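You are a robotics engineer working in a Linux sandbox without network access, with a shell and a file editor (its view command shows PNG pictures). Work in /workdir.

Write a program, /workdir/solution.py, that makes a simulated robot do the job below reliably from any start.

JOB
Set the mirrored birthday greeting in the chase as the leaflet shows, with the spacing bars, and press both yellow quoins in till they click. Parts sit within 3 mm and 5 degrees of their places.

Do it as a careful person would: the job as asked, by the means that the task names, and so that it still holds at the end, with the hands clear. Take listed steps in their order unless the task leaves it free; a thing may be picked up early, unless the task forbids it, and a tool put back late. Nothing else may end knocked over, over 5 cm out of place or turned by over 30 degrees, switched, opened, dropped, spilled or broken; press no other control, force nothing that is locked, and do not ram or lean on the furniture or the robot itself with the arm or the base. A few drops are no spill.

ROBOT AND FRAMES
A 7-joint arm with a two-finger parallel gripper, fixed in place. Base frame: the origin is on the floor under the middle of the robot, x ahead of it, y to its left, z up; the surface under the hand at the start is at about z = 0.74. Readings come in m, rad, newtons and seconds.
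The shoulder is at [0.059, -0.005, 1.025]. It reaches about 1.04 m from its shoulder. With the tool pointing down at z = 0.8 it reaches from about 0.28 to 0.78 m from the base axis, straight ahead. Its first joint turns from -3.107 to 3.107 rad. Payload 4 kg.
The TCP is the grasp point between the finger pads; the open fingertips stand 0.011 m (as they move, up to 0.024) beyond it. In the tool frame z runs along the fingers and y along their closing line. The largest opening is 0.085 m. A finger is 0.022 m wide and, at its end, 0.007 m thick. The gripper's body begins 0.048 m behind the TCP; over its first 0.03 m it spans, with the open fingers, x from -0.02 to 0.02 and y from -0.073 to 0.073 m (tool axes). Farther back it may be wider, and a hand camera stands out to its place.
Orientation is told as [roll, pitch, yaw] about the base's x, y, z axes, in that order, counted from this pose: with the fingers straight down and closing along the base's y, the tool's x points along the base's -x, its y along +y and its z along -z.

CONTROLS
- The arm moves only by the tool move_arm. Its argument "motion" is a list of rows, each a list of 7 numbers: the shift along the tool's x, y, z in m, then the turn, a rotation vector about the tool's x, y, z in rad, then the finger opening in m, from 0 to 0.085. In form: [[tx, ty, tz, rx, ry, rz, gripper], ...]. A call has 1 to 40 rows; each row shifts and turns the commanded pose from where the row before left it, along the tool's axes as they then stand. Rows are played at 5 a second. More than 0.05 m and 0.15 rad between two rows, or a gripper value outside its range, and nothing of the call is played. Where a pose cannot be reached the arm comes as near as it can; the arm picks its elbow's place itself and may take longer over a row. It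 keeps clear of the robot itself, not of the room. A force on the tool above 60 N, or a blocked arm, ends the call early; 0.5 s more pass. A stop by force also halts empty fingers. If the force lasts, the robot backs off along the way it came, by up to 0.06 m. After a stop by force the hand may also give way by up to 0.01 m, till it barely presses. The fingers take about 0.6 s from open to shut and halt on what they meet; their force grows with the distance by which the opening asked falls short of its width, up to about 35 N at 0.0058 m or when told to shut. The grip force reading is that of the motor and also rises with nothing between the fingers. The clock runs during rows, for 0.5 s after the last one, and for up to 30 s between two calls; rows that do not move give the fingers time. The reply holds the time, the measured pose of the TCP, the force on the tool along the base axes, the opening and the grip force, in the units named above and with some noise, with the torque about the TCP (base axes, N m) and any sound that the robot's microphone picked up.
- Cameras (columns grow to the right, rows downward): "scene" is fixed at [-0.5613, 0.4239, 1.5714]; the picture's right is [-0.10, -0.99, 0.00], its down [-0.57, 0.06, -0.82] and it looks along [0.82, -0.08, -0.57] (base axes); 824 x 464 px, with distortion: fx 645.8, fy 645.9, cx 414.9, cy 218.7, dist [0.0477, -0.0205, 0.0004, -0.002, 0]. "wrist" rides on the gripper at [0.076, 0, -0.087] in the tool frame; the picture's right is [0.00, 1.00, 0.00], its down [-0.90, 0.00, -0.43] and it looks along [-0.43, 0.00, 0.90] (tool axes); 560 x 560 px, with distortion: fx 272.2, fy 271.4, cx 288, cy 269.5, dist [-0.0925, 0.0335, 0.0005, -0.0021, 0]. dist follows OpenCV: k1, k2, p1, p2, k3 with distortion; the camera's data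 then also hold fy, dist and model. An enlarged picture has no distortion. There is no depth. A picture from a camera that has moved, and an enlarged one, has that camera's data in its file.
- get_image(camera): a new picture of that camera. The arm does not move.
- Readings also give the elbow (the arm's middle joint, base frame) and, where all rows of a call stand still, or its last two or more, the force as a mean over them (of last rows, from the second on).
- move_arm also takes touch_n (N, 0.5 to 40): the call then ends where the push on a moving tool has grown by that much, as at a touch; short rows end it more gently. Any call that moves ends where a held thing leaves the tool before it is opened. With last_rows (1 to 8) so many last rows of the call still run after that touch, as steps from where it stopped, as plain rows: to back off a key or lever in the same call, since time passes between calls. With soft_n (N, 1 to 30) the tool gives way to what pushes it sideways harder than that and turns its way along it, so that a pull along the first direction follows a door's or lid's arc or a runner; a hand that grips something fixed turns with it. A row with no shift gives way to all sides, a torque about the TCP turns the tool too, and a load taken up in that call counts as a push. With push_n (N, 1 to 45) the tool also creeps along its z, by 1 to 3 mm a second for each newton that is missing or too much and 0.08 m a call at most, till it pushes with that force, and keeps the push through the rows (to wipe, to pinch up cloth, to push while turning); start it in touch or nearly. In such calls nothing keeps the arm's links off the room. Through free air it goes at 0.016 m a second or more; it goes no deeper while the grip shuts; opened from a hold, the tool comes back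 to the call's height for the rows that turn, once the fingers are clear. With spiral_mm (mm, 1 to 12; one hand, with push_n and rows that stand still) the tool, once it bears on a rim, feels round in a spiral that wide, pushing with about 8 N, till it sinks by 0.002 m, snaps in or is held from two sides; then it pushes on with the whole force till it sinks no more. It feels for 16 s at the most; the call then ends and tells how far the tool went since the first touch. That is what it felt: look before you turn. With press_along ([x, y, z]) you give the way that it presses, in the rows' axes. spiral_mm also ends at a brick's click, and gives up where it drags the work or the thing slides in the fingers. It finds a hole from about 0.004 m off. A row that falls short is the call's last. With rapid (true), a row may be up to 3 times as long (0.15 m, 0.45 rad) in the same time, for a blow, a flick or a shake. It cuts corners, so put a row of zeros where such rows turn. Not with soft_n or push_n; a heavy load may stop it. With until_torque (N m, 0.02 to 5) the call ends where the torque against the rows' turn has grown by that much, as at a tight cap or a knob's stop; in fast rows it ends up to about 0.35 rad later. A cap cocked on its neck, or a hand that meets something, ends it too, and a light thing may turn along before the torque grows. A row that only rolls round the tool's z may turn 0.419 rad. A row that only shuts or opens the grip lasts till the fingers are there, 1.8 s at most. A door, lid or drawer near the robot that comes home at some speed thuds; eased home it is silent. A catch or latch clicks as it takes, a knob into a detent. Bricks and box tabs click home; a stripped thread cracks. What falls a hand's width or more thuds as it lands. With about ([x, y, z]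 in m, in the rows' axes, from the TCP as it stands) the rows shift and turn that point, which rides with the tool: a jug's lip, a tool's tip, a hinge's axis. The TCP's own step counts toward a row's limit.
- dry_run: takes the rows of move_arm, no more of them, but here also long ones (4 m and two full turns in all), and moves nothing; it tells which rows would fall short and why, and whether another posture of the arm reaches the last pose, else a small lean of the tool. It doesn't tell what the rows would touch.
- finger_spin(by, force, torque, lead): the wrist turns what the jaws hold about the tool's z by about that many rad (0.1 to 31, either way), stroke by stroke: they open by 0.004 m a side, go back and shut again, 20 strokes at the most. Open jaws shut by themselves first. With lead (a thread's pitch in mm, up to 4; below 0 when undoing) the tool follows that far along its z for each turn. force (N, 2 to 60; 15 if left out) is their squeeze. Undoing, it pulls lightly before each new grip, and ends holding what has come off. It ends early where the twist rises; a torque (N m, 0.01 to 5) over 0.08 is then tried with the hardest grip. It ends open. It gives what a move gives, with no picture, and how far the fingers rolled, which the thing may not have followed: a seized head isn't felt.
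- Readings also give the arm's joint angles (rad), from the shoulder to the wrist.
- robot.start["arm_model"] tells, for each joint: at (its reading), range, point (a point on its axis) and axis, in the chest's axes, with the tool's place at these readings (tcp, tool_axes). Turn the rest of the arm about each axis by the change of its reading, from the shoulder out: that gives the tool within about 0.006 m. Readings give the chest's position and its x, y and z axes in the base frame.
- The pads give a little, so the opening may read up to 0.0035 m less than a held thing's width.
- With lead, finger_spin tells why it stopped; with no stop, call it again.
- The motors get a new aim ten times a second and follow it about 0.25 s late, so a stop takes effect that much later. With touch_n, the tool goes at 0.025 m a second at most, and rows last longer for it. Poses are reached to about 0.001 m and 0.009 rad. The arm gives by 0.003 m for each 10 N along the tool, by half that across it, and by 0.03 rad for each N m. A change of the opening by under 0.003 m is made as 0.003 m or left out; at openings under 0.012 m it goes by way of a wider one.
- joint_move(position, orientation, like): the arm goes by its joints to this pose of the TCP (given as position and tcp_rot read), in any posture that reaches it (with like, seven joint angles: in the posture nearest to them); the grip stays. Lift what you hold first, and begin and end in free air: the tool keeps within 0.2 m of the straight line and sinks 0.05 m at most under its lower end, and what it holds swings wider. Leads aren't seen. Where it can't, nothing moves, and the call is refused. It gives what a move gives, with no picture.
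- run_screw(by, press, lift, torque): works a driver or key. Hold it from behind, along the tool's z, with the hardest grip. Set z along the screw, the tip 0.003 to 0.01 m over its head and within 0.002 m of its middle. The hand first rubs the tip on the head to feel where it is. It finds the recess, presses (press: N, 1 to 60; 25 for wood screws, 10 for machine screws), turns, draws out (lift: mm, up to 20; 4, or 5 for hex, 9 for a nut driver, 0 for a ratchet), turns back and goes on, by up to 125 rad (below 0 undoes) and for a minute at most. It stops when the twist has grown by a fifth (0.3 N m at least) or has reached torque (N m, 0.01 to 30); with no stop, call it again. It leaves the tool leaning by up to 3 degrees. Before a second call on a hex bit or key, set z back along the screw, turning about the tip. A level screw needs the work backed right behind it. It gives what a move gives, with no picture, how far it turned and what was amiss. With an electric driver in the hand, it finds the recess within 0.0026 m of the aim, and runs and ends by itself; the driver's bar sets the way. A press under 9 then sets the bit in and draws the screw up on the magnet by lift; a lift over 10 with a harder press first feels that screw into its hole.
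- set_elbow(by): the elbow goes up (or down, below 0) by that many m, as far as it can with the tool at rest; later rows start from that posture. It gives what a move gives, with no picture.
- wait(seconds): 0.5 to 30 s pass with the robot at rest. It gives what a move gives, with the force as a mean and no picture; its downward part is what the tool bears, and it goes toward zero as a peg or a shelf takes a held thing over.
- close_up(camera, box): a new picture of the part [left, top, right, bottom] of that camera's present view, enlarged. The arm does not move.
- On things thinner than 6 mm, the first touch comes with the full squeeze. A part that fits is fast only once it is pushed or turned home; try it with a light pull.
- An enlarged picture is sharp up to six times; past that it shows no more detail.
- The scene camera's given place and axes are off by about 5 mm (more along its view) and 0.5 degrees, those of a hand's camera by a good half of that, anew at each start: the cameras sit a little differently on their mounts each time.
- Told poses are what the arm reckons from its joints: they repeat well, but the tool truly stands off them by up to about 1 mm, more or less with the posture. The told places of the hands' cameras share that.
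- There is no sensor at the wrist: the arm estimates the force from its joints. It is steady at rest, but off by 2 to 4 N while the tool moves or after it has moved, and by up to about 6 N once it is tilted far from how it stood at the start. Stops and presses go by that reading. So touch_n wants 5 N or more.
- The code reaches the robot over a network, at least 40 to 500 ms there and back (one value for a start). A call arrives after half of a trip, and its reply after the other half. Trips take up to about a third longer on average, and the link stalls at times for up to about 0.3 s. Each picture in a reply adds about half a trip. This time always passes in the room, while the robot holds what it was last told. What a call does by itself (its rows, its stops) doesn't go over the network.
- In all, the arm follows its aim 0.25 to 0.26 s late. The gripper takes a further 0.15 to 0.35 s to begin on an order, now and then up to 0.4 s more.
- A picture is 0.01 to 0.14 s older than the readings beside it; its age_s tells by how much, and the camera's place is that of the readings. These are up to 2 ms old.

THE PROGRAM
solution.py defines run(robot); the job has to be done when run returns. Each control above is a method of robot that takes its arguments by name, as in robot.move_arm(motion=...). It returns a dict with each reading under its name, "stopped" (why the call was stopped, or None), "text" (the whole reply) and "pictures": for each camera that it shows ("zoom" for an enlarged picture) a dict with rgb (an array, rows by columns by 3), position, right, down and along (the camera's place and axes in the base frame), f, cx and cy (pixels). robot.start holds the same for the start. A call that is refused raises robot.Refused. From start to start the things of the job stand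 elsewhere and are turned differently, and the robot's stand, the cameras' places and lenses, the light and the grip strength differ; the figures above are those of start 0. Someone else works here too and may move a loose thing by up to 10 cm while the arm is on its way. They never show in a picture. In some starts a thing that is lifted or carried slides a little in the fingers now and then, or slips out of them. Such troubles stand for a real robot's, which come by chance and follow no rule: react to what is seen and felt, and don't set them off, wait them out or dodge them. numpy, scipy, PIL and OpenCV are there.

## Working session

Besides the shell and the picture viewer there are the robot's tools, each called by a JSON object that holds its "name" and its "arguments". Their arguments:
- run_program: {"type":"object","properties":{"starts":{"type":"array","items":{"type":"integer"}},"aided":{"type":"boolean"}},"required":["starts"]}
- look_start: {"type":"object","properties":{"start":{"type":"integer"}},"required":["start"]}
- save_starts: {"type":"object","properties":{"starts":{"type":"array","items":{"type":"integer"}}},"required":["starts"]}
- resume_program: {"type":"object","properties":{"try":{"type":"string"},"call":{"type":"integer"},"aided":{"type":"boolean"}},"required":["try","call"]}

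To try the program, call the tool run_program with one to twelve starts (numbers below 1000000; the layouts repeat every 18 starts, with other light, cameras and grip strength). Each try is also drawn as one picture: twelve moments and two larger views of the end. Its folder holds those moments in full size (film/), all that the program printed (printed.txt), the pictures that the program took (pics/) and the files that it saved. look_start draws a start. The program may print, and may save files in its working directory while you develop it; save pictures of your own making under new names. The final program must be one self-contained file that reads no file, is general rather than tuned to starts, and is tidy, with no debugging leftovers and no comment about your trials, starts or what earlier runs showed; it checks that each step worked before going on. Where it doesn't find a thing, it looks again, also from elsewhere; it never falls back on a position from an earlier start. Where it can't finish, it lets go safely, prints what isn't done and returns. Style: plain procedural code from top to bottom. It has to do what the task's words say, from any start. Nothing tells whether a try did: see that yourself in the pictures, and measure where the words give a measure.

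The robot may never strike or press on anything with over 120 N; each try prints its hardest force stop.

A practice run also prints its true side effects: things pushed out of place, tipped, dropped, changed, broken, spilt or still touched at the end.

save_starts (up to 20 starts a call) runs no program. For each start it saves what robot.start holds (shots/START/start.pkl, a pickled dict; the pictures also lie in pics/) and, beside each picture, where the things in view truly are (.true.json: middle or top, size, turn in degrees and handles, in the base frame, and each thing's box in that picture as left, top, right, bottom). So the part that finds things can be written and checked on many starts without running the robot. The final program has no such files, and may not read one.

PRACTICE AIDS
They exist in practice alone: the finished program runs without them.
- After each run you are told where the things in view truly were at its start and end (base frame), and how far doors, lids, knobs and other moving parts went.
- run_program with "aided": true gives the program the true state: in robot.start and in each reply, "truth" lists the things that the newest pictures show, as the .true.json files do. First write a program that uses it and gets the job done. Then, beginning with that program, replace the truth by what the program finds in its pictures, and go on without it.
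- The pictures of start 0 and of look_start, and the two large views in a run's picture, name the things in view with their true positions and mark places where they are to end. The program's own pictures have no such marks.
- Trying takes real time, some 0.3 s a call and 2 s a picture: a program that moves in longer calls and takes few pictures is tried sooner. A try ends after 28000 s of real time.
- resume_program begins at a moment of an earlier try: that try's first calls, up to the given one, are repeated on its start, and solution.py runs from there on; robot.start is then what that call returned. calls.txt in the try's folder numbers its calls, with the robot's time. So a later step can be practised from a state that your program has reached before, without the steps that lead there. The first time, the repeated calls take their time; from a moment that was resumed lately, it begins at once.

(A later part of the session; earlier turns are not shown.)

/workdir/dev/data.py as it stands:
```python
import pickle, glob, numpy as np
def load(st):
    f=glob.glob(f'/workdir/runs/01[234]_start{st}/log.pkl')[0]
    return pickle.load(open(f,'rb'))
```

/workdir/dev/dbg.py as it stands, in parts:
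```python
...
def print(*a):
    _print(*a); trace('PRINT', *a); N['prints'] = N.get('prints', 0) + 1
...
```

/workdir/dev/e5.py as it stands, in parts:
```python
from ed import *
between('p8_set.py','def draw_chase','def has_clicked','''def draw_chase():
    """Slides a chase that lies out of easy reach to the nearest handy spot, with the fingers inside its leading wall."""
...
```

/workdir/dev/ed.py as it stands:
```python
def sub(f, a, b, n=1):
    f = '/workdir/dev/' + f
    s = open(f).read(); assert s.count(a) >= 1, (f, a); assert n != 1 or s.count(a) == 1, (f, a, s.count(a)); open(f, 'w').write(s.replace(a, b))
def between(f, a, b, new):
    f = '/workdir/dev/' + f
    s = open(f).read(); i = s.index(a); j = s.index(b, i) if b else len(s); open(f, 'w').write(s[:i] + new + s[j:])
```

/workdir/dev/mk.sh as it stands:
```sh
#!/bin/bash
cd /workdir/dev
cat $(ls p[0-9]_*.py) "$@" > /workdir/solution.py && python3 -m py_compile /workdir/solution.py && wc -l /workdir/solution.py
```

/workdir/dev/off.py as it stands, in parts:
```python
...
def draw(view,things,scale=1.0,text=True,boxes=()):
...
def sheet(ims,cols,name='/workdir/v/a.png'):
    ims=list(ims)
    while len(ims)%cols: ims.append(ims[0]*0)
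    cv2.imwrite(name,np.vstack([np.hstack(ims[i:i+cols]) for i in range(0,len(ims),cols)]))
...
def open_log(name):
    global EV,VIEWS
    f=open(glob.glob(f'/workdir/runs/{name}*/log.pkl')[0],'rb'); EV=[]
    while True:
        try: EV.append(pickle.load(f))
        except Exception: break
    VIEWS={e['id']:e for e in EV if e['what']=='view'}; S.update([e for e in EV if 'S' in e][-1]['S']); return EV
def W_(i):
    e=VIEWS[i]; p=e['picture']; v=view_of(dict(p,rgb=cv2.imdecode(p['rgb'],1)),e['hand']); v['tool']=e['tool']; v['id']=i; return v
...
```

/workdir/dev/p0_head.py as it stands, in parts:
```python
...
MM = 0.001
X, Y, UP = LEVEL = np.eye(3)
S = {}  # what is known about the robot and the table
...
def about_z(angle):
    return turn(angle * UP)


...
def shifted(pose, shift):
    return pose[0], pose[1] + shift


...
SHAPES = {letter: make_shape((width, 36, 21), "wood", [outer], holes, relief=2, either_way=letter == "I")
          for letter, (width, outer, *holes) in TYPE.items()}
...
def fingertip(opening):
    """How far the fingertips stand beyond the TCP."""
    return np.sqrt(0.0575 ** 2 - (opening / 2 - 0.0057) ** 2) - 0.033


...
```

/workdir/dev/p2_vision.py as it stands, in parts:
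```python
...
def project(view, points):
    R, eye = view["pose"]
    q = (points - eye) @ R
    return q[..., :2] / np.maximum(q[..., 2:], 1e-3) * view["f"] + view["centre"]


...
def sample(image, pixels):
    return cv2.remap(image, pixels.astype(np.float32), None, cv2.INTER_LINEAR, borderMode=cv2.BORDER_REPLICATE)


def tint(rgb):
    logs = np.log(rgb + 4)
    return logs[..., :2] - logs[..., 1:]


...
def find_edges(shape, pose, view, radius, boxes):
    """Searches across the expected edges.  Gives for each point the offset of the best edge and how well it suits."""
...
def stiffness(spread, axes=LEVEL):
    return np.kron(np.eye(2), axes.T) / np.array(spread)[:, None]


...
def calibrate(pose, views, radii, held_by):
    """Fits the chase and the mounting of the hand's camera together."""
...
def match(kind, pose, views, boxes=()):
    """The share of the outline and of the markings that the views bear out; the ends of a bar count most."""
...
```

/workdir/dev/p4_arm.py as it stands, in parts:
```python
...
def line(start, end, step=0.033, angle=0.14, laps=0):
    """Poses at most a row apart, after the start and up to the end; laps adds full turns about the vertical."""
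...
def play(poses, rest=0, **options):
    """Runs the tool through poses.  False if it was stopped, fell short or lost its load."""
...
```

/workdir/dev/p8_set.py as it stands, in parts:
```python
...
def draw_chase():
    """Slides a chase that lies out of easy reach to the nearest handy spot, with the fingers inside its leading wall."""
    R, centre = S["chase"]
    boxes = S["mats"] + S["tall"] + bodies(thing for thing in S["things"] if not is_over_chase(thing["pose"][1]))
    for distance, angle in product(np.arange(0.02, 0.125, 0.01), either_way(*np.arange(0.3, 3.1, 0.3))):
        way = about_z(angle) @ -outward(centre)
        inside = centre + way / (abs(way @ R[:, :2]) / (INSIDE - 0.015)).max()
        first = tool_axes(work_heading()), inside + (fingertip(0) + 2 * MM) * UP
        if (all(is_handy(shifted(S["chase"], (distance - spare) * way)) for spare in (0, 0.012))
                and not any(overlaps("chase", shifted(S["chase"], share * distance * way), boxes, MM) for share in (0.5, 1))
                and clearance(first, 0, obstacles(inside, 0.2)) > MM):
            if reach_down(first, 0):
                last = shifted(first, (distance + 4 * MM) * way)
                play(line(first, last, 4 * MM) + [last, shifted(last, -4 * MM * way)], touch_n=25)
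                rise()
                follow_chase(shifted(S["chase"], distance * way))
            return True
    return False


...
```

```bash
cd /workdir/dev && cut -c1-220 /workdir/runs/027_start36/trace.txt
```

```text
RESUME /workdir/runs/023_start36/log.pkl 1
       89 wait 0 t 206.7 p [530.7 367.8 912.5] F [0.7, 1.5, -0.9] w 0.0851 j [ 0.16 -0.09]  
       90 move 7 t 208.8 p [83.9  4.7 49.3] F [0.9, 1.2, -1.2] w 0.0 j [0.16 0.08]  
       91 move 9 touch_n=7 t 211.3 p [83.3  4.2 24.1] F [0.3, 0.5, -0.2] w 0.0 j [0.15 0.08]  
       92 move 3 touch_n=30 t 212.7 p [88.3  4.7 24.2] F [8.1, 5.3, -0.8] w 0.0 j [0.15 0.08]  
       93 move 5 touch_n=30 t 214.4 p [100.5   4.2  29.2] F [11.7, 8.1, -1.6] w 0.0 j [0.14 0.08]  
       94 move 4 touch_n=30 t 215.9 p [111.2   4.4  28.4] F [13.1, 6.7, 3.0] w 0.0 j [0.14 0.08]  
       95 move 4 touch_n=30 t 217.4 p [499.2 260.5 776.4] F [11.6, 7.5, 1.8] w 0.0 j [0.14 0.09]  
       96 move 3 touch_n=30 t 218.8 p [490.5 254.3 775.8] F [10.3, 7.0, -0.2] w 0.0 j [0.14 0.09]  
       97 move 3 touch_n=30 t 220.2 p [481.3 249.4 777. ] F [10.7, 6.1, -0.9] w 0.0 j [0.13 0.09]  
       98 move 3 touch_n=30 t 221.5 p [473.9 244.7 778.1] F [11.5, 6.7, -1.5] w 0.0 j [0.13 0.09]  
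       99 move 3 touch_n=30 t 222.8 p [465.6 240.4 779.2] F [10.8, 6.2, -0.2] w 0.0 j [0.13 0.09]  
       100 move 5 t 224.6 p [459.1 236.9 811.5] F [0.7, 1.4, -2.0] w 0.0 j [0.14 0.08]  
       101 move 11 t 228.3 p [600.4 235.3 912.6] F [1.3, 1.3, -1.4] w 0.0851 j [0.18 0.17]  
       103 move 10 t 231.4 p [530.1 368.1 913.2] F [-0.4, 0.3, -1.7] w 0.0851 j [ 0.17 -0.09]  
       105 move 14 t 235.3 p [ 624.8  177.5 1108.7] F [0.3, 1.3, -0.9] w 0.0851 j [0.16 0.3 ]  
       107 move 14 t 239.2 p [ 487.9  410.5 1109.1] F [0.0, -0.5, -1.4] w 0.0851 j [ 0.16 -0.18]  
    chase [78.81  1.26] -0.19
       109 move 14 t 243.9 p [530.6 197.3 913.1] F [0.5, 1.4, -0.4] w 0.0851 j [0.18 0.2 ]  
       111 move 10 t 247.0 p [460.9 330.1 913.4] F [0.9, 0.7, -0.9] w 0.0851 j [ 0.16 -0.12]  
    chase [-0.09  0.06] 0.01
    revise [4, 5] 0.27 0.3s 20 > 20 
  inspect_chase True
PRINT [-0.07 -0.04 -0.  ]
PRINT steps 1 calls 112 views 6 cpu 2
```

```bash
cd /workdir/dev && cat > e6.py <<'EOF'
from ed import *
sub('p8_set.py','inside + (fingertip(0) + 2 * MM) * UP','inside + fingertip(0) * UP')
sub('p8_set.py','''                last = shifted(first, (distance + 4 * MM) * way)
                play(line(first, last, 4 * MM) + [last, shifted(last, -4 * MM * way)], touch_n=25)''','''                last = shifted(first, (distance + 4 * MM) * way + 4 * MM * UP)
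                play(line(first, last, 3 * MM) + [last, shifted(last, -6 * MM * way)], touch_n=35)''')
EOF
python3 e6.py && ./mk.sh dbg.py
```

```text
1829 /workdir/solution.py
```

{"name": "run_program", "arguments": {"starts": [61,65,54,40]}}

```text
start 61: the program ran to its end; ended at 2414 s after 1149 calls; force stops 0; side effects: none; picture: runs/028_start61/film.png
truly, at the start (base frame, m): steel chase middle [0.492, -0.071, 0.75], turned -91.0 degrees; star block middle [0.344, -0.522, 0.752], turned -85.0 degrees; letter h block middle [0.504, 0.226, 0.761], turned -96.0 degrees; letter a block middle [0.402, 0.293, 0.761], turned -88.0 degrees; letter p block middle [0.576, 0.216, 0.761], turned -78.0 degrees; letter p block middle [0.306, -0.329, 0.752], turned 88.0 degrees; letter y block middle [0.573, 0.163, 0.761], turned -30.0 degrees; star block middle [0.506, 0.122, 0.761], turned -157.0 degrees; letter b block middle [0.568, 0.099, 0.761], turned -51.0 degrees; letter i block middle [0.484, 0.279, 0.761], turned -171.0 degrees; letter r block middle [0.314, -0.439, 0.752], turned -124.0 degrees; letter t block middle [0.55, 0.299, 0.761], turned 10.0 degrees; letter h block middle [0.629, 0.302, 0.752], turned -2.0 degrees; letter d block middle [0.41, -0.259, 0.761], turned -58.0 degrees; letter a block middle [0.434, 0.112, 0.761], turned 146.0 degrees; letter y block middle [0.45, 0.174, 0.761], turned 147.0 degrees
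truly, at the end (base frame, m): steel chase middle [0.492, -0.071, 0.75], turned -91.0 degrees; star block middle [0.533, -0.006, 0.758], turned -91.0 degrees; letter h block middle [0.531, -0.128, 0.758], turned -91.0 degrees; letter a block middle [0.531, -0.102, 0.758], turned -91.0 degrees; letter p block middle [0.531, -0.078, 0.758], turned -91.0 degrees; letter p block middle [0.532, -0.057, 0.758], turned -91.0 degrees; letter y block middle [0.532, -0.034, 0.758], turned -91.0 degrees; star block middle [0.53, -0.155, 0.758], turned -91.0 degrees; letter b block middle [0.482, -0.158, 0.758], turned -91.0 degrees; letter i block middle [0.482, -0.141, 0.758], turned 89.0 degrees; letter r block middle [0.483, -0.124, 0.758], turned -91.0 degrees; letter t block middle [0.483, -0.102, 0.758], turned -91.0 degrees; letter h block middle [0.483, -0.08, 0.758], turned -91.0 degrees; letter d block middle [0.484, -0.056, 0.758], turned -91.0 degrees; letter a block middle [0.484, -0.03, 0.758], turned -91.0 degrees; letter y block middle [0.485, -0.003, 0.758], turned -91.0 degrees
The grip on the letter H missed.
Not done: quoin, quoin.
steps 58 calls 1149 views 338 cpu 160

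start 65: the program ran to its end; ended at 234 s after 92 calls; force stops 0; side effects: none; picture: runs/028_start65/film.png
truly, at the start (base frame, m): steel chase middle [0.543, 0.301, 0.75], turned -43.0 degrees; star block middle [0.796, 0.021, 0.761], turned 107.0 degrees; letter h block middle [0.281, 0.539, 0.761], turned -74.0 degrees; letter a block middle [0.237, 0.506, 0.761], turned 55.0 degrees; letter p block middle [0.376, 0.397, 0.761], turned 33.0 degrees; letter p block middle [0.678, -0.082, 0.752], turned -60.0 degrees; letter y block middle [0.303, 0.407, 0.761], turned -48.0 degrees; star block middle [0.47, 0.443, 0.761], turned -29.0 degrees; letter b block middle [0.436, 0.596, 0.751], turned -51.0 degrees; letter i block middle [0.234, 0.383, 0.752], turned 107.0 degrees; letter r block middle [0.791, -0.07, 0.752], turned -50.0 degrees; letter t block middle [0.177, 0.441, 0.752], turned -93.0 degrees; letter h block middle [0.366, 0.617, 0.761], turned -111.0 degrees; letter d block middle [0.688, 0.223, 0.758], turned -86.0 degrees; letter a block middle [0.346, 0.364, 0.761], turned -44.0 degrees; letter y block middle [0.404, 0.462, 0.761], turned -145.0 degrees
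truly, at the end (base frame, m): steel chase middle [0.543, 0.301, 0.75], turned -43.0 degrees; star block middle [0.796, 0.021, 0.761], turned 107.0 degrees; letter h block middle [0.281, 0.539, 0.761], turned -74.0 degrees; letter a block middle [0.237, 0.506, 0.761], turned 55.0 degrees; letter p block middle [0.376, 0.397, 0.761], turned 33.0 degrees; letter p block middle [0.678, -0.082, 0.752], turned -60.0 degrees; letter y block middle [0.303, 0.407, 0.761], turned -48.0 degrees; star block middle [0.47, 0.443, 0.761], turned -29.0 degrees; letter b block middle [0.436, 0.596, 0.751], turned -51.0 degrees; letter i block middle [0.234, 0.383, 0.752], turned 107.0 degrees; letter r block middle [0.791, -0.07, 0.752], turned -50.0 degrees; letter t block middle [0.177, 0.441, 0.752], turned -93.0 degrees; letter h block middle [0.366, 0.617, 0.761], turned -111.0 degrees; letter d block middle [0.688, 0.223, 0.758], turned -86.0 degrees; letter a block middle [0.346, 0.364, 0.761], turned -44.0 degrees; letter y block middle [0.404, 0.462, 0.761], turned -145.0 degrees
Not done: the chase and the mats were not found, so nothing is set.
steps 0 calls 92 views 39 cpu 11

start 54: the program ran to its end; ended at 1267 s after 612 calls; force stops 0; side effects: none; picture: runs/028_start54/film.png
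truly, at the start (base frame, m): steel chase middle [0.548, 0.291, 0.75], turned -151.0 degrees; star block middle [0.733, -0.144, 0.752], turned 148.0 degrees; letter h block middle [0.305, 0.55, 0.761], turned -32.0 degrees; letter a block middle [0.257, 0.374, 0.757], turned 6.0 degrees; letter p block middle [0.217, 0.527, 0.761], turned 13.0 degrees; letter p block middle [0.616, 0.016, 0.757], turned -176.0 degrees; letter y block middle [0.346, 0.439, 0.761], turned 148.0 degrees; star block middle [0.435, 0.407, 0.761], turned -79.0 degrees; letter b block middle [0.414, 0.486, 0.761], turned -25.0 degrees; letter i block middle [0.185, 0.426, 0.746], turned 41.0 degrees; letter r block middle [0.775, -0.07, 0.758], turned 3.0 degrees; letter t block middle [0.292, 0.46, 0.761], turned -66.0 degrees; letter h block middle [0.366, 0.62, 0.761], turned 60.0 degrees; letter d block middle [0.825, 0.005, 0.761], turned 51.0 degrees; letter a block middle [0.4, 0.54, 0.761], turned 140.0 degrees; letter y block middle [0.499, 0.509, 0.757], turned 175.0 degrees
truly, at the end (base frame, m): steel chase middle [0.548, 0.291, 0.75], turned -151.0 degrees; star block middle [0.624, 0.289, 0.758], turned -150.0 degrees; letter h block middle [0.518, 0.229, 0.758], turned -151.0 degrees; letter a block middle [0.257, 0.375, 0.756], turned 8.0 degrees; letter p block middle [0.561, 0.253, 0.758], turned -151.0 degrees; letter p block middle [0.579, 0.264, 0.758], turned -151.0 degrees; letter y block middle [0.6, 0.275, 0.758], turned -150.0 degrees; star block middle [0.494, 0.216, 0.758], turned -151.0 degrees; letter b block middle [0.467, 0.255, 0.758], turned -151.0 degrees; letter i block middle [0.182, 0.446, 0.746], turned 88.0 degrees; letter r block middle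 [0.87, -0.07, 0.752], turned 18.0 degrees; letter t block middle [0.294, 0.463, 0.761], turned -66.0 degrees; letter h block middle [0.369, 0.622, 0.761], turned 59.0 degrees; letter d block middle [0.825, 0.005, 0.761], turned 51.0 degrees; letter a block middle [0.54, 0.241, 0.758], turned -151.0 degrees; letter y block middle [0.501, 0.509, 0.757], turned 176.0 degrees
The grip on the letter I missed.
The grip on the letter I missed.
The grip on the letter I missed.
The grip on the letter I missed.
The grip on the letter I missed.
The grip on the letter I missed.
The grip on the letter I missed.
The grip on the letter I missed.
The grip on the letter I missed.
The grip on the letter I missed.
The grip on the letter I missed.
The grip on the letter I missed.
The grip on the letter I missed.
Not done: letter I, letter R, letter T, letter H, letter D, letter A, letter Y, red bar, silver bar, quoin, quoin.
steps 32 calls 612 views 176 cpu 75

start 40: the program ran to its end; ended at 566 s after 255 calls; force stops 0; side effects: none; picture: runs/028_start40/film.png
truly, at the start (base frame, m): steel chase middle [0.571, 0.286, 0.75], turned -135.0 degrees; star block middle [0.738, 0.068, 0.761], turned -9.0 degrees; letter h block middle [0.319, 0.509, 0.761], turned -52.0 degrees; letter a block middle [0.326, 0.597, 0.761], turned -49.0 degrees; letter p block middle [0.381, 0.411, 0.761], turned -112.0 degrees; letter p block middle [0.661, 0.059, 0.761], turned -58.0 degrees; letter y block middle [0.285, 0.397, 0.761], turned -80.0 degrees; star block middle [0.459, 0.436, 0.761], turned 165.0 degrees; letter b block middle [0.347, 0.363, 0.761], turned -164.0 degrees; letter i block middle [0.224, 0.497, 0.761], turned -76.0 degrees; letter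 r block middle [0.681, 0.01, 0.761], turned 135.0 degrees; letter t block middle [0.262, 0.456, 0.761], turned -41.0 degrees; letter h block middle [0.371, 0.641, 0.758], turned 170.0 degrees; letter d block middle [0.604, 0.101, 0.761], turned 117.0 degrees; letter a block middle [0.18, 0.524, 0.758], turned -109.0 degrees; letter y block middle [0.47, 0.535, 0.758], turned 127.0 degrees
truly, at the end (base frame, m): steel chase middle [0.571, 0.286, 0.75], turned -135.0 degrees; star block middle [0.737, -0.046, 0.761], turned 0.0 degrees; letter h block middle [0.319, 0.509, 0.761], turned -52.0 degrees; letter a block middle [0.326, 0.597, 0.761], turned -49.0 degrees; letter p block middle [0.382, 0.411, 0.761], turned -112.0 degrees; letter p block middle [0.661, 0.059, 0.761], turned -58.0 degrees; letter y block middle [0.285, 0.397, 0.761], turned -80.0 degrees; star block middle [0.441, 0.456, 0.761], turned -121.0 degrees; letter b block middle [0.347, 0.363, 0.761], turned -164.0 degrees; letter i block middle [0.224, 0.497, 0.761], turned -76.0 degrees; letter r block middle [0.681, 0.01, 0.761], turned 135.0 degrees; letter t block middle [0.262, 0.456, 0.761], turned -41.0 degrees; letter h block middle [0.371, 0.641, 0.758], turned 170.0 degrees; letter d block middle [0.604, 0.101, 0.761], turned 117.0 degrees; letter a block middle [0.18, 0.524, 0.758], turned -109.0 degrees; letter y block middle [0.47, 0.535, 0.758], turned 127.0 degrees
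The star block caught on its way in.
The star block caught on its way in.
The star block caught on its way in.
The star block caught on its way in.
The star block caught on its way in.
The star block caught on its way in.
The star block caught on its way in.
The star block caught on its way in.
The star block caught on its way in.
The star block caught on its way in.
The star block caught on its way in.
The star block caught on its way in.
The star block caught on its way in.
The star block caught on its way in.
The star block caught on its way in.
Not done: star block, letter H, letter A, letter P, letter P, letter Y, star block, brown bar, letter B, letter I, letter R, letter T, letter H, letter D, letter A, letter Y, red bar, silver bar, quoin, quoin.
steps 7 calls 255 views 73 cpu 20
```

```bash
cd /workdir/dev; cut -c1-200 /workdir/runs/028_start65/trace.txt | awk 'NR%4==0 || !/^       /' | head -30; echo; head -c 9000 /workdir/runs/028_start40/trace.txt | cut -c1-200 | awk '/^       5[0-9] /{p=1} p' | head -44; cat t13.py
```

```text
       6 move 10 t 17.1 p [ 438.5 -117.8 1071.7] F [-1.0, -2.4, -0.3] w 0.0852 j [-0.21  0.02]  
       14 move 10 t 31.1 p [ 239.2  353.4 1072.3] F [1.7, -1.5, 0.3] w 0.0852 j [-0.93  0.14]  
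       21 move 28 t 52.1 p [519.5 194.3 930.6] F [1.1, -0.3, -1.4] w 0.0852 j [-0.75  1.72]  
       27 move 5 t 70.3 p [-99.1 -61.9 183.2] F [0.7, 0.5, 0.9] w 0.0852 j [ 0.8  -1.69]  
  gauge (False, 0.74, array([-0.48,  1.86, -1.04]), array([0.55, 0.3 , 0.75]))
       32 move 28 t 86.3 p [ 276.  -334.6 1073.8] F [0.0, 0.6, -1.0] w 0.0852 j [ 0.66 -0.09]  
       40 move 10 t 100.3 p [ 426.1  154.8 1072.3] F [-0.6, -3.2, -0.7] w 0.0852 j [-0.05  0.  ]  
       48 move 23 t 119.2 p [578.3 419.9 932.9] F [-0.1, -0.6, -0.1] w 0.0852 j [ 0.11 -1.28]  
       55 move 40 t 142.4 p [-94.3 -60.6 182.7] F [3.1, -1.1, -0.5] w 0.0852 j [ 0.69 -1.5 ]  
       60 set_ 0 t 154.8 p [ 98.4  61.3 183.1] F [0.8, -1.3, -0.7] w 0.0852 j [-0.06  1.3 ]  
  gauge (False, 0.74, array([ 0.17,  4.37, -1.61]), array([0.55, 0.3 , 0.75]))
       66 move 10 t 168.9 p [ 439.9 -117.8 1072.5] F [-1.8, -1.8, 0.4] w 0.0852 j [ 0.5  -0.06]  
       74 move 10 t 182.8 p [ 240.5  353.7 1071.7] F [0.8, -2.2, -0.2] w 0.0852 j [-0.24  0.03]  
       81 set_ 0 t 204.1 p [519.1 194.5 933.1] F [0.4, -0.5, -0.9] w 0.0852 j [-0.28  1.97]  
       87 move 5 t 222.2 p [-98.8 -62.  182.8] F [0.8, 0.3, -1.1] w 0.0852 j [ 0.97 -1.6 ]  
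  gauge (False, 0.74, array([-0.14,  2.93, -2.37]), array([0.55, 0.3 , 0.76]))
PRINT Not done: the chase and the mats were not found, so nothing is set.
PRINT steps 0 calls 92 views 39 cpu 11

       51 move 17 t 123.7 p [ 618.9  218.5 1149.8] F [-1.8, 1.3, -0.4] w 0.0852 j [-0.02 -0.28]  
       53 move 15 t 128.5 p [ 654.1  -81.8 1149.4] F [-1.7, 2.1, -0.1] w 0.0852 j [-0.02  0.27]  
    revise [17, 18, 19, 20] 0.56 4.1s 0 > 10 sil:0.87 at(803.8,84.1,15.8) y133.7 t0 | red:0.74 at(682.0,123.3,16.7) y45.3 t2 | bro:0.69 at(900.1,139.9,6.1) y126.6 t2 | D:0.62 at(603.7,99.4,20.5) y116.
       55 move 25 t 139.2 p [ 359.4  493.6 1186.9] F [-0.4, 4.1, 1.3] w 0.0852 j [-0.64  1.42]  
       56 set_ 0 t 140.9 p [ 359.3  493.8 1186.8] F [-1.2, 2.0, 0.9] w 0.0852 j [-0.4   1.49]  
       58 move 11 t 144.7 p [ 274.2  344.  1161.3] F [-2.7, 1.3, 1.2] w 0.0852 j [-0.43  1.5 ]  
       60 move 17 t 149.7 p [ 177.1  508.5 1157.6] F [-1.6, 0.9, 0.4] w 0.0852 j [-0.21 -0.37]  
       62 move 15 t 154.3 p [ 439.1  357.3 1157.5] F [-3.0, 1.0, 0.1] w 0.0852 j [-0.15  0.27]  
    revise [21, 22, 23, 24] 0.56 4.1s 10 > 20 T:0.72 at(261.1,454.0,20.6) y-41.0 t2 | Y:0.72 at(285.5,394.9,20.8) y-80.1 t1 | H:0.71 at(318.5,507.7,20.3) y-52.0 t1 | A:0.68 at(325.8,595.1,20.2) y-48.6
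STEP 0 call 63 slot 0 * None None cpu 12
       64 move 21 t 164.2 p [670.6  -2.4 857. ] F [-2.4, 0.9, -1.1] w 0.0852 j [ 0.2  -0.04]  
       66 move 10 t 167.9 p [695.3 151.8 857.7] F [-1.6, -0.3, -0.9] w 0.0852 j [ 0.2 -0.3]  
    revise [25, 26] 0.14 0.1s 20 > 20 *:0.84 at(738.0,67.6,20.2) y-8.7 t0
  examine *:0.84 at(738.0,67.6,20.2) y-8.7 t0
  find *:0.84 at(738.0,67.6,20.2) y-8.7 t0
  pick *:0.84 at(738.0,67.6,20.2) y-8.7 t0 lean 0 w 36 open 54 askew 0 tip [0.  0.  0.5]
       68 move 7 t 171.4 p [738.   67.  796.2] F [-1.2, 0.7, 0.7] w 0.0544 j [ 0.19 -0.18]  
       69 move 5 touch_n=7 t 173.4 p [737.2  67.  783.1] F [-1.5, 1.7, 2.3] w 0.0544 j [ 0.19 -0.18]  
       70 move 3 t 176.0 p [737.5  67.5 783.9] F [-1.7, 0.2, 0.8] w 0.036 j [ 0.19 -0.18]  
       71 move 6 t 178.1 p [737.7  67.8 824.8] F [-3.6, 0.8, -0.7] w 0.036 j [ 0.19 -0.19]  
  picked True
  take True
       72 move 20 t 183.0 p [76.9 27.3 56.7] F [-1.9, 0.5, -1.3] w 0.036 j [ 0.7  -2.23]  
       73 set_ 0 t 185.0 p [76.9 27.7 56.6] F [-0.6, 1.4, -0.3] w 0.036 j [ 0.35 -2.48]  
    load 27 True shift [ 0.12 -0.48  0.29] turn [ 0.    1.4  -0.14]
  enter False
    load 28 True shift [-0.01 -0.05  0.18] turn [ 0.    0.2  -0.05]
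       76 move 21 t 191.6 p [736.6 -45.1 813.2] F [-1.3, 2.6, 2.1] w 0.036 j [-0.2  -0.02]  
       77 move 17 touch_n=6 t 195.9 p [737.  -43.9 784.5] F [-4.8, 1.7, 5.5] w 0.036 j [-0.2  -0.02]  
       78 move 3 t 198.3 p [737.  -43.9 784.5] F [-3.5, 1.8, 1.2] w 0.048 j [-0.2  -0.02]  
       79 move 4 t 200.1 p [736.5 -43.3 808.5] F [-1.7, 2.0, 0.4] w 0.048 j [-0.2  -0.01]  
  lay_aside None
       80 move 15 t 204.7 p [582.2 189.4 913.2] F [-1.8, 1.1, -1.4] w 0.0848 j [-0.39  0.24]  
       81 set_ 0 t 206.3 p [582.4 189.4 912.4] F [-3.0, 0.9, -0.6] w 0.0848 j [-0.23  0.32]  
       83 move 10 t 209.9 p [474.5 294.1 913.3] F [-2.0, 0.6, 0.4] w 0.0848 j [-0.25  0.05]  
    chase [-0.66  0.12] -0.07
    revise [29, 30] 0.27 0.4s 20 > 21 I:0.23 at(649.1,176.3,24.0) y135.5 t25
  inspect_chase True
STEP 1 call 84 slot 0 * None None cpu 14
       85 move 13 t 214.5 p [386.8 373.4 858.3] F [-0.9, 1.5, -0.2] w 0.0848 j [ 0.03 -1.09]  
       87 move 10 t 218.0 p [425.8 522.6 858.4] F [-2.9, 1.4, -1.3] w 0.0848 j [ 0.04 -1.2 ]  
    revise [31, 32] 0.14 0.2s 21 > 21 *:0.80 at(458.6,434.9,20.2) y165.4 t0
  examine *:0.80 at(458.6,434.9,20.2) y165.4 t0
  find *:0.80 at(458.6,434.9,20.2) y165.4 t0
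exec(open('/workdir/dev/off.py').read())
open_log(sys.argv[1]); S['mount']=(LEVEL,np.zeros(3)); S['table']=.74
ids=list(range(int(sys.argv[2]),int(sys.argv[3])))
V=[W_(i) for i in ids]
S['white']=np.median([table_tint(v) for v in V],axis=0); print(S['white'])
leaf=find_leaflet(V); mats=find_mats(V,0.4*X+0.1*Y,1.9); print('leaf',leaf[1:],'mats',[(m[1],m[2]) for m in mats])
mid=np.mean([m[1] for m in mats],axis=0)
maps=[colour_map(v,'grey',[]) for v in V]
for p in level_poses('chase',V,maps,mid,.55,[.74]):
    q=fit('chase',p,V,(8,6,*WIDE),LYING); print(p[1],q[1],np.degrees(np.arctan2(q[0][1,0],q[0][0,0])),match('chase',q,V))
sheet([draw(v,[],.5) for v in V],4)
half=SHAPES['chase']['half']
grid=level_grid(mid,int(.55/CELL),CELL,.76); plan=plan_of(V,maps,grid)
best=max((cv2.filter2D(plan,-1,template('chase',about_z(a)),borderType=cv2.BORDER_CONSTANT).max(),a) for a in np.arange(0,np.pi,4.5*MM/norm(half)))
print(best, plan.sum())
cv2.imwrite('/workdir/v/a.png',cv2.resize(np.uint8(plan*255),None,fx=2,fy=2))
```

```bash
cd /workdir/dev && cat p2_vision.py
```

```text
# ---------------------------------------------------------------- pictures

STEPS = np.linspace(-1, 1, 21)


def view_of(picture, hand=()):
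    """A picture with its camera, and a mask that leaves out the boxes of the fingers."""
    u, _, v = np.linalg.svd(np.array([picture[key] for key in ("right", "down", "along")]).T)
    told = u @ v, np.array(picture["position"], float)
    image = cv2.GaussianBlur(picture["rgb"].astype(np.float32), (0, 0), 0.7)
    view = {"image": image, "told": told, "pose": joined(told, S["mount"]),
            "f": picture["f"], "centre": np.array([picture["cx"], picture["cy"]])}
    view["mask"] = cv2.erode(uncovered(view, hand), np.ones((5, 5)), borderValue=0)
    return view


def uncovered(view, boxes):
    mask = np.ones(view["image"].shape[:2], np.uint8)
    for box in boxes:
        cv2.fillConvexPoly(mask, cv2.convexHull(np.int32(np.clip(project(view, corners_of(box)), -3000, 3000))), 0)
    return mask


def project(view, points):
    R, eye = view["pose"]
    q = (points - eye) @ R
    return q[..., :2] / np.maximum(q[..., 2:], 1e-3) * view["f"] + view["centre"]


def framed(view, pixels):
    return sample(view["mask"], pixels if pixels.ndim == 3 else pixels[None]).reshape(pixels.shape[:-1]) > 0


def sample(image, pixels):
    return cv2.remap(image, pixels.astype(np.float32), None, cv2.INTER_LINEAR, borderMode=cv2.BORDER_REPLICATE)


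def tint(rgb):
    logs = np.log(rgb + 4)
    return logs[..., :2] - logs[..., 1:]


def table_tint(view):
    """The colour cast of a picture: that of its bright, nearly grey surfaces."""
    light, tints = view["image"].mean(-1), tint(view["image"])
    return np.median(tints[(light > np.percentile(light, 55)) & (abs(tints).max(-1) < 0.2)], axis=0)


def likeness(rgb, colour):
    """How much pixels look like one of the colours of the kit, from 0 to 1, whatever their brightness."""
    tints = tint(rgb) - S["white"].astype(np.float32)
    red, yellow = tints[..., 0], tints[..., 1]
    redder_than_wood = red - 0.05 - 0.35 * yellow
    if colour == "wood":
        return ramp(yellow, 0.07, 0.2) * ramp(yellow, 0.65, 0.52) * ramp(abs(redder_than_wood), 0.16, 0.08)
    if colour == "yellow":
        return ramp(yellow, 0.3, 0.55) * ramp(redder_than_wood, 0.0, -0.06)
    if colour == "red":
        return ramp(red - yellow, 0.2, 0.42)
    if colour == "brown":
        return ramp(redder_than_wood, 0.04, 0.11) * ramp(yellow, 0.03, 0.11) * ramp(red - yellow, 0.35, 0.22)
    if colour == "green":
        return ramp(red, -0.07, -0.13) * ramp(yellow, -0.08, -0.02)
    return ramp(abs(red), 0.14, 0.07) * ramp(abs(yellow + 0.03), 0.18, 0.1)


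def outline(shape, pose, view, boxes):
    """The edge points that a view shows, the way across each edge away from the shape's colour, and their sorts."""
    R, centre = pose
    eye = view["pose"][1]
    rays = unit((eye - centre) @ R - shape["points"])
    widths = dot(shape["faces"], rays[:, None])
    across = unit(np.cross(shape["along"], rays))
    across *= np.sign(dot(across, shape["away"]))[:, None]
    on_box = shape["sort"] == RIM
    crease = on_box & (widths.min(-1) > max(MM, 3 * norm(eye - centre) / view["f"]))
    shown = np.where(on_box, crease | (widths[:, 0] * widths[:, 1] < 0), widths[:, 0] > 0.3)
    raised = (shape["sort"] == MARK) & (dot(rays, shape["away"]) > 0)
    points = (shape["points"] + shape["relief"] * raised[:, None] * UP) @ R.T + centre
    shown &= framed(view, project(view, points))
    if boxes and shown.any():
        shown[shown] = ~hidden(points[shown], eye, boxes)
    return points[shown], across[shown] @ R.T, np.where(crease, CREASE, shape["sort"])[shown]


def find_edges(shape, pose, view, radius, boxes):
    """Searches across the expected edges.  Gives for each point the offset of the best edge and how well it suits."""
    points, across, sort = outline(shape, pose, view, boxes)
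    if len(points) < 4:
        return None
    pixel = norm(view["pose"][1] - pose[1]) / view["f"]
    step = max(radius / 7, 0.5 * pixel)
    middle = project(view, points)
    ends = project(view, points + 10 * step * across) - middle
    rgb = sample(view["image"], middle[:, None] + STEPS[:, None] * ends[:, None])
    slope = norm(rgb[:, 3:-1] - rgb[:, 1:-3]) / (rgb.mean((1, 2))[:, None] + 20)
    own = likeness(rgb, shape["colour"])
    own = np.pad(own, ((0, 0), (2, 2)), mode="edge")
    inside, outside = own[:, :-8], own[:, 8:]
    sort_ = sort[:, None]
    suits = inside * np.where(sort_ == MARK, 1 - outside, np.where(sort_ == CREASE, 0.5 * outside, 1 - 0.6 * outside))
    offsets = np.arange(-8, 9) * step
    best = np.argmax((slope * (0.1 + suits) * np.exp(-0.5 * (offsets / radius) ** 2))[:, 1:-1], axis=1) + 1
    rows = np.arange(len(best))
    for _ in range(2):
        best = np.clip(best + np.argmax(slope[rows[:, None], best[:, None] + [-1, 0, 1]], axis=1) - 1, 1, 15)
    a, b, c = (slope[rows, best + k] for k in (-1, 0, 1))
    offset = offsets[best] + step * np.clip(0.5 * (a - c) / np.minimum(a - 2 * b + c, -1e-6), -1, 1)
    colour = np.where(sort == MARK, suits[rows, best], inside[rows, best])
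    return points, across, offset, ramp(b, 0.02, 0.12) * (0.1 + 0.9 * colour), sort


def edge_equations(shape, pose, view, radius, boxes):
    """Weighted equations for a shift and turn of the shape that would bring its edges onto those seen."""
    found = find_edges(shape, pose, view, radius, boxes)
    if found is None:
        return np.zeros((0, 6)), np.zeros(0)
    points, across, offset, merit, sort = found
    weight = np.sqrt(merit * np.where(sort == CREASE, 0.4, 1) / (1 + (3 * offset / radius) ** 2)) / radius
    return np.c_[across, np.cross(points - pose[1], across)] * weight[:, None], offset * weight


def stiffness(spread, axes=LEVEL):
    return np.kron(np.eye(2), axes.T) / np.array(spread)[:, None]


FREE = stiffness([0.02, 0.02, 0.02, 1, 1, 1])
LYING = stiffness([0.02, 0.02, 1e-5, 1e-4, 1e-4, 1])
WIDE, NEAR, FINE = (4, 4, 3, 3, 2, 2, 1.4, 1, 1), (2.5, 2, 1.4, 1, 0.7, 0.7), (1, 0.7, 0.7)


def fit(kind, pose, views, radii, held_by=FREE, boxes=()):
    """Moves a pose until the edges of the shape lie on those in the views; held_by ties it to where it began."""
    (R, centre), boxes = pose, list(boxes)
    for radius in radii:
        rows = [edge_equations(SHAPES[kind], (R, centre), view, radius * MM, boxes) for view in views]
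        back = np.r_[pose[1] - centre, turn_vector(pose[0] @ R.T)]
        A = np.vstack([row[0] for row in rows] + [held_by, 2 * FREE])
        b = np.concatenate([row[1] for row in rows] + [held_by @ back, np.zeros(6)])
        change = np.linalg.solve(A.T @ A, A.T @ b)
        R, centre = turn(change[3:]) @ R, centre + change[:3]
    return R, centre


def calibrate(pose, views, radii, held_by):
    """Fits the chase and the mounting of the hand's camera together."""
    (R, centre), mount = pose, S["mount"]
    for radius in radii:
        A = [np.c_[held_by, np.zeros((6, 6))], np.c_[np.zeros((6, 6)), stiffness([0.004] * 3 + [0.01] * 3)]]
        b = [held_by @ np.r_[pose[1] - centre, turn_vector(pose[0] @ R.T)],
             -A[1][:, 6:] @ np.r_[mount[1], turn_vector(mount[0])]]
        for view in views:
            rows, wanted = edge_equations(SHAPES["chase"], (R, centre), view, radius * MM, [])
            axes, eye = view["pose"]
            about_eye = rows[:, 3:] + np.cross(centre - eye, rows[:, :3])
            A.append(np.c_[rows, -rows[:, :3] @ axes, -about_eye @ axes])
            b.append(wanted)
        change = np.linalg.lstsq(np.vstack(A), np.concatenate(b), rcond=None)[0]
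        R, centre = turn(change[3:6]) @ R, centre + change[:3]
        S["mount"] = mount = joined(mount, (turn(change[9:]), change[6:9]))
        for view in views:
            view["pose"] = joined(view["told"], mount)
    return R, centre


def match(kind, pose, views, boxes=()):
    """The share of the outline and of the markings that the views bear out; the ends of a bar count most."""
    shape, borne, total = SHAPES[kind], 0.0, 2.0
    lengthwise = pose[0][:, np.argmax(shape["half"])]
    for view in views:
        play = 0.3 * MM + 0.001 * norm(view["pose"][1] - pose[1])
        found = find_edges(shape, pose, view, 1.5 * play, list(boxes))
        if found:
            _, across, offset, merit, sort = found
            weight = np.where(sort == CREASE, 0.3, 1) * (1 + abs(across @ lengthwise) * ("bar" in kind))
            borne += weight @ (merit * np.exp(-0.5 * (offset / play) ** 2))
            total += weight.sum()
    return borne / total


def misfit(kind, pose, views, boxes=()):
    """The share of the faces in view that lack the shape's colour, or that have it where the marking should be."""
    shape, (R, centre), wrong, total = SHAPES[kind], pose, 0.0, 1e-9
    for view in views:
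        rays = unit((view["pose"][1] - centre) @ R - shape["spots"])
        facing = dot(rays, shape["normals"])
        points = shape["spots"] @ R.T + centre
        pixels = project(view, points)
        shown = (facing > 0.2) & framed(view, pixels)
        if shown.any() and boxes:
            shown[shown] = ~hidden(points[shown], view["pose"][1], boxes)
        if shown.any():
            up_to_relief = np.array([0, 0.5, 1])[:, None, None] * shape["relief"] * rays[shown] / np.maximum(rays[shown, 2:], 0.2)
            marked = sample(shape["stamp"], on_stamp(shape["spots"][shown] + up_to_relief)).max(0) * (shape["normals"][shown, 2] > 0)
            own = ramp(likeness(sample(view["image"], pixels[None, shown]), shape["colour"])[0], 0.1, 0.5)
            weight = facing[shown] * (2 * marked - 1) ** 2
            wrong += weight @ abs(own + marked - 1)
            total += weight.sum()
    return wrong / total


def roughness(kind, pose, views, boxes):
    """The sharpest step in brightness on the top of a long bar near its ends, where it should be smooth."""
    half, steps = SHAPES[kind]["half"], [0.0]
    for view, end in product(views, (-1, 1)) if half[0] > 0.05 else ():
        points = pose[1] + (half * [end, 0, 1] - end * np.arange(2.5, 22, 0.5)[:, None] * MM * X) @ pose[0].T
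        pixels = project(view, points)
        shown = framed(view, pixels) & ~(hidden(points, view["pose"][1], boxes) if boxes else np.False_)
        light = np.log(sample(view["image"], pixels[None])[0].mean(-1) + 10)
        steps.append(np.max(abs(light[4:] - light[:-4]) * shown[4:] * shown[:-4]))
    return max(steps)
```

```bash
cd /workdir/dev && cat > t22.py <<'EOF'
exec(open('/workdir/dev/off.py').read())
open_log(sys.argv[1]); S['mount']=(LEVEL,np.zeros(3)); S['table']=.74
ids=list(range(int(sys.argv[2]),int(sys.argv[3])))
V=[W_(i) for i in ids]; print(S['white'])
C=(about_z(np.radians(float(sys.argv[6]))),np.array([float(sys.argv[4]),float(sys.argv[5]),.75]))
print('truth',[round(match('chase',C,[v]),2) for v in V])
C=calibrate(C,V,(10, 8, 6, 5, 4, 3, 2, 1.4, 1, 1), stiffness([0.02] * 3 + [1e-4, 1e-4, 1])); print(C[1]*1e3,S['mount'][1]*1e3,match('chase',C,V),[round(match('chase',C,[v]),2) for v in V])
for v in V:
    pts,_,off,merit,sort=find_edges(SHAPES['chase'],C,v,0.9*MM,[])
    print([(k,int((sort==k).sum()),round(float(merit[sort==k].mean()),2),round(float(np.median(abs(off[sort==k])))*1e3,2)) for k in range(3)], sample(v['image'],project(v,C[1]+C[0]@[0,.064,.01])[None,None])[0,0], tint(sample(v['image'],project(v,C[1]+C[0]@[0,.064,.01])[None,None])[0,0])-S['white'])
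sheet([draw(v,[('chase',C)],480/v['image'].shape[0]) for v in V],3)
EOF
python3 t22.py 028_start65 8 13 .543 .301 -43
```

```text
[0.03 0.03]
truth [np.float64(0.21), np.float64(0.04), np.float64(0.06), np.float64(0.18), np.float64(0.19)]
[542.1  299.84 750.94] [3.76 4.34 7.5 ] 0.8605637751545364 [np.float64(0.9), np.float64(0.83), np.float64(0.79), np.float64(0.85), np.float64(0.88)]
[(0, 70, 1.0, 0.1), (1, 70, 1.0, 0.42), (2, 64, 1.0, 0.18)] [70.9 70.9 75.1] [-0.03 -0.08]
[(0, 70, 1.0, 0.39), (1, 70, 1.0, 0.16), (2, 64, 1.0, 0.1)] [51.78 51.87 55.21] [-0.04 -0.09]
[(0, 61, 1.0, 0.57), (1, 69, 1.0, 0.21), (2, 64, 1.0, 0.03)] [51.82 52.21 54.86] [-0.04 -0.08]
[(0, 57, 0.99, 0.22), (1, 68, 1.0, 0.39), (2, 64, 1.0, 0.08)] [65.48 65.98 70.4 ] [-0.04 -0.09]
[(0, 60, 0.97, 0.26), (1, 70, 1.0, 0.3), (2, 64, 1.0, 0.13)] [60.68 61.3  65.07] [-0.04 -0.09]
```

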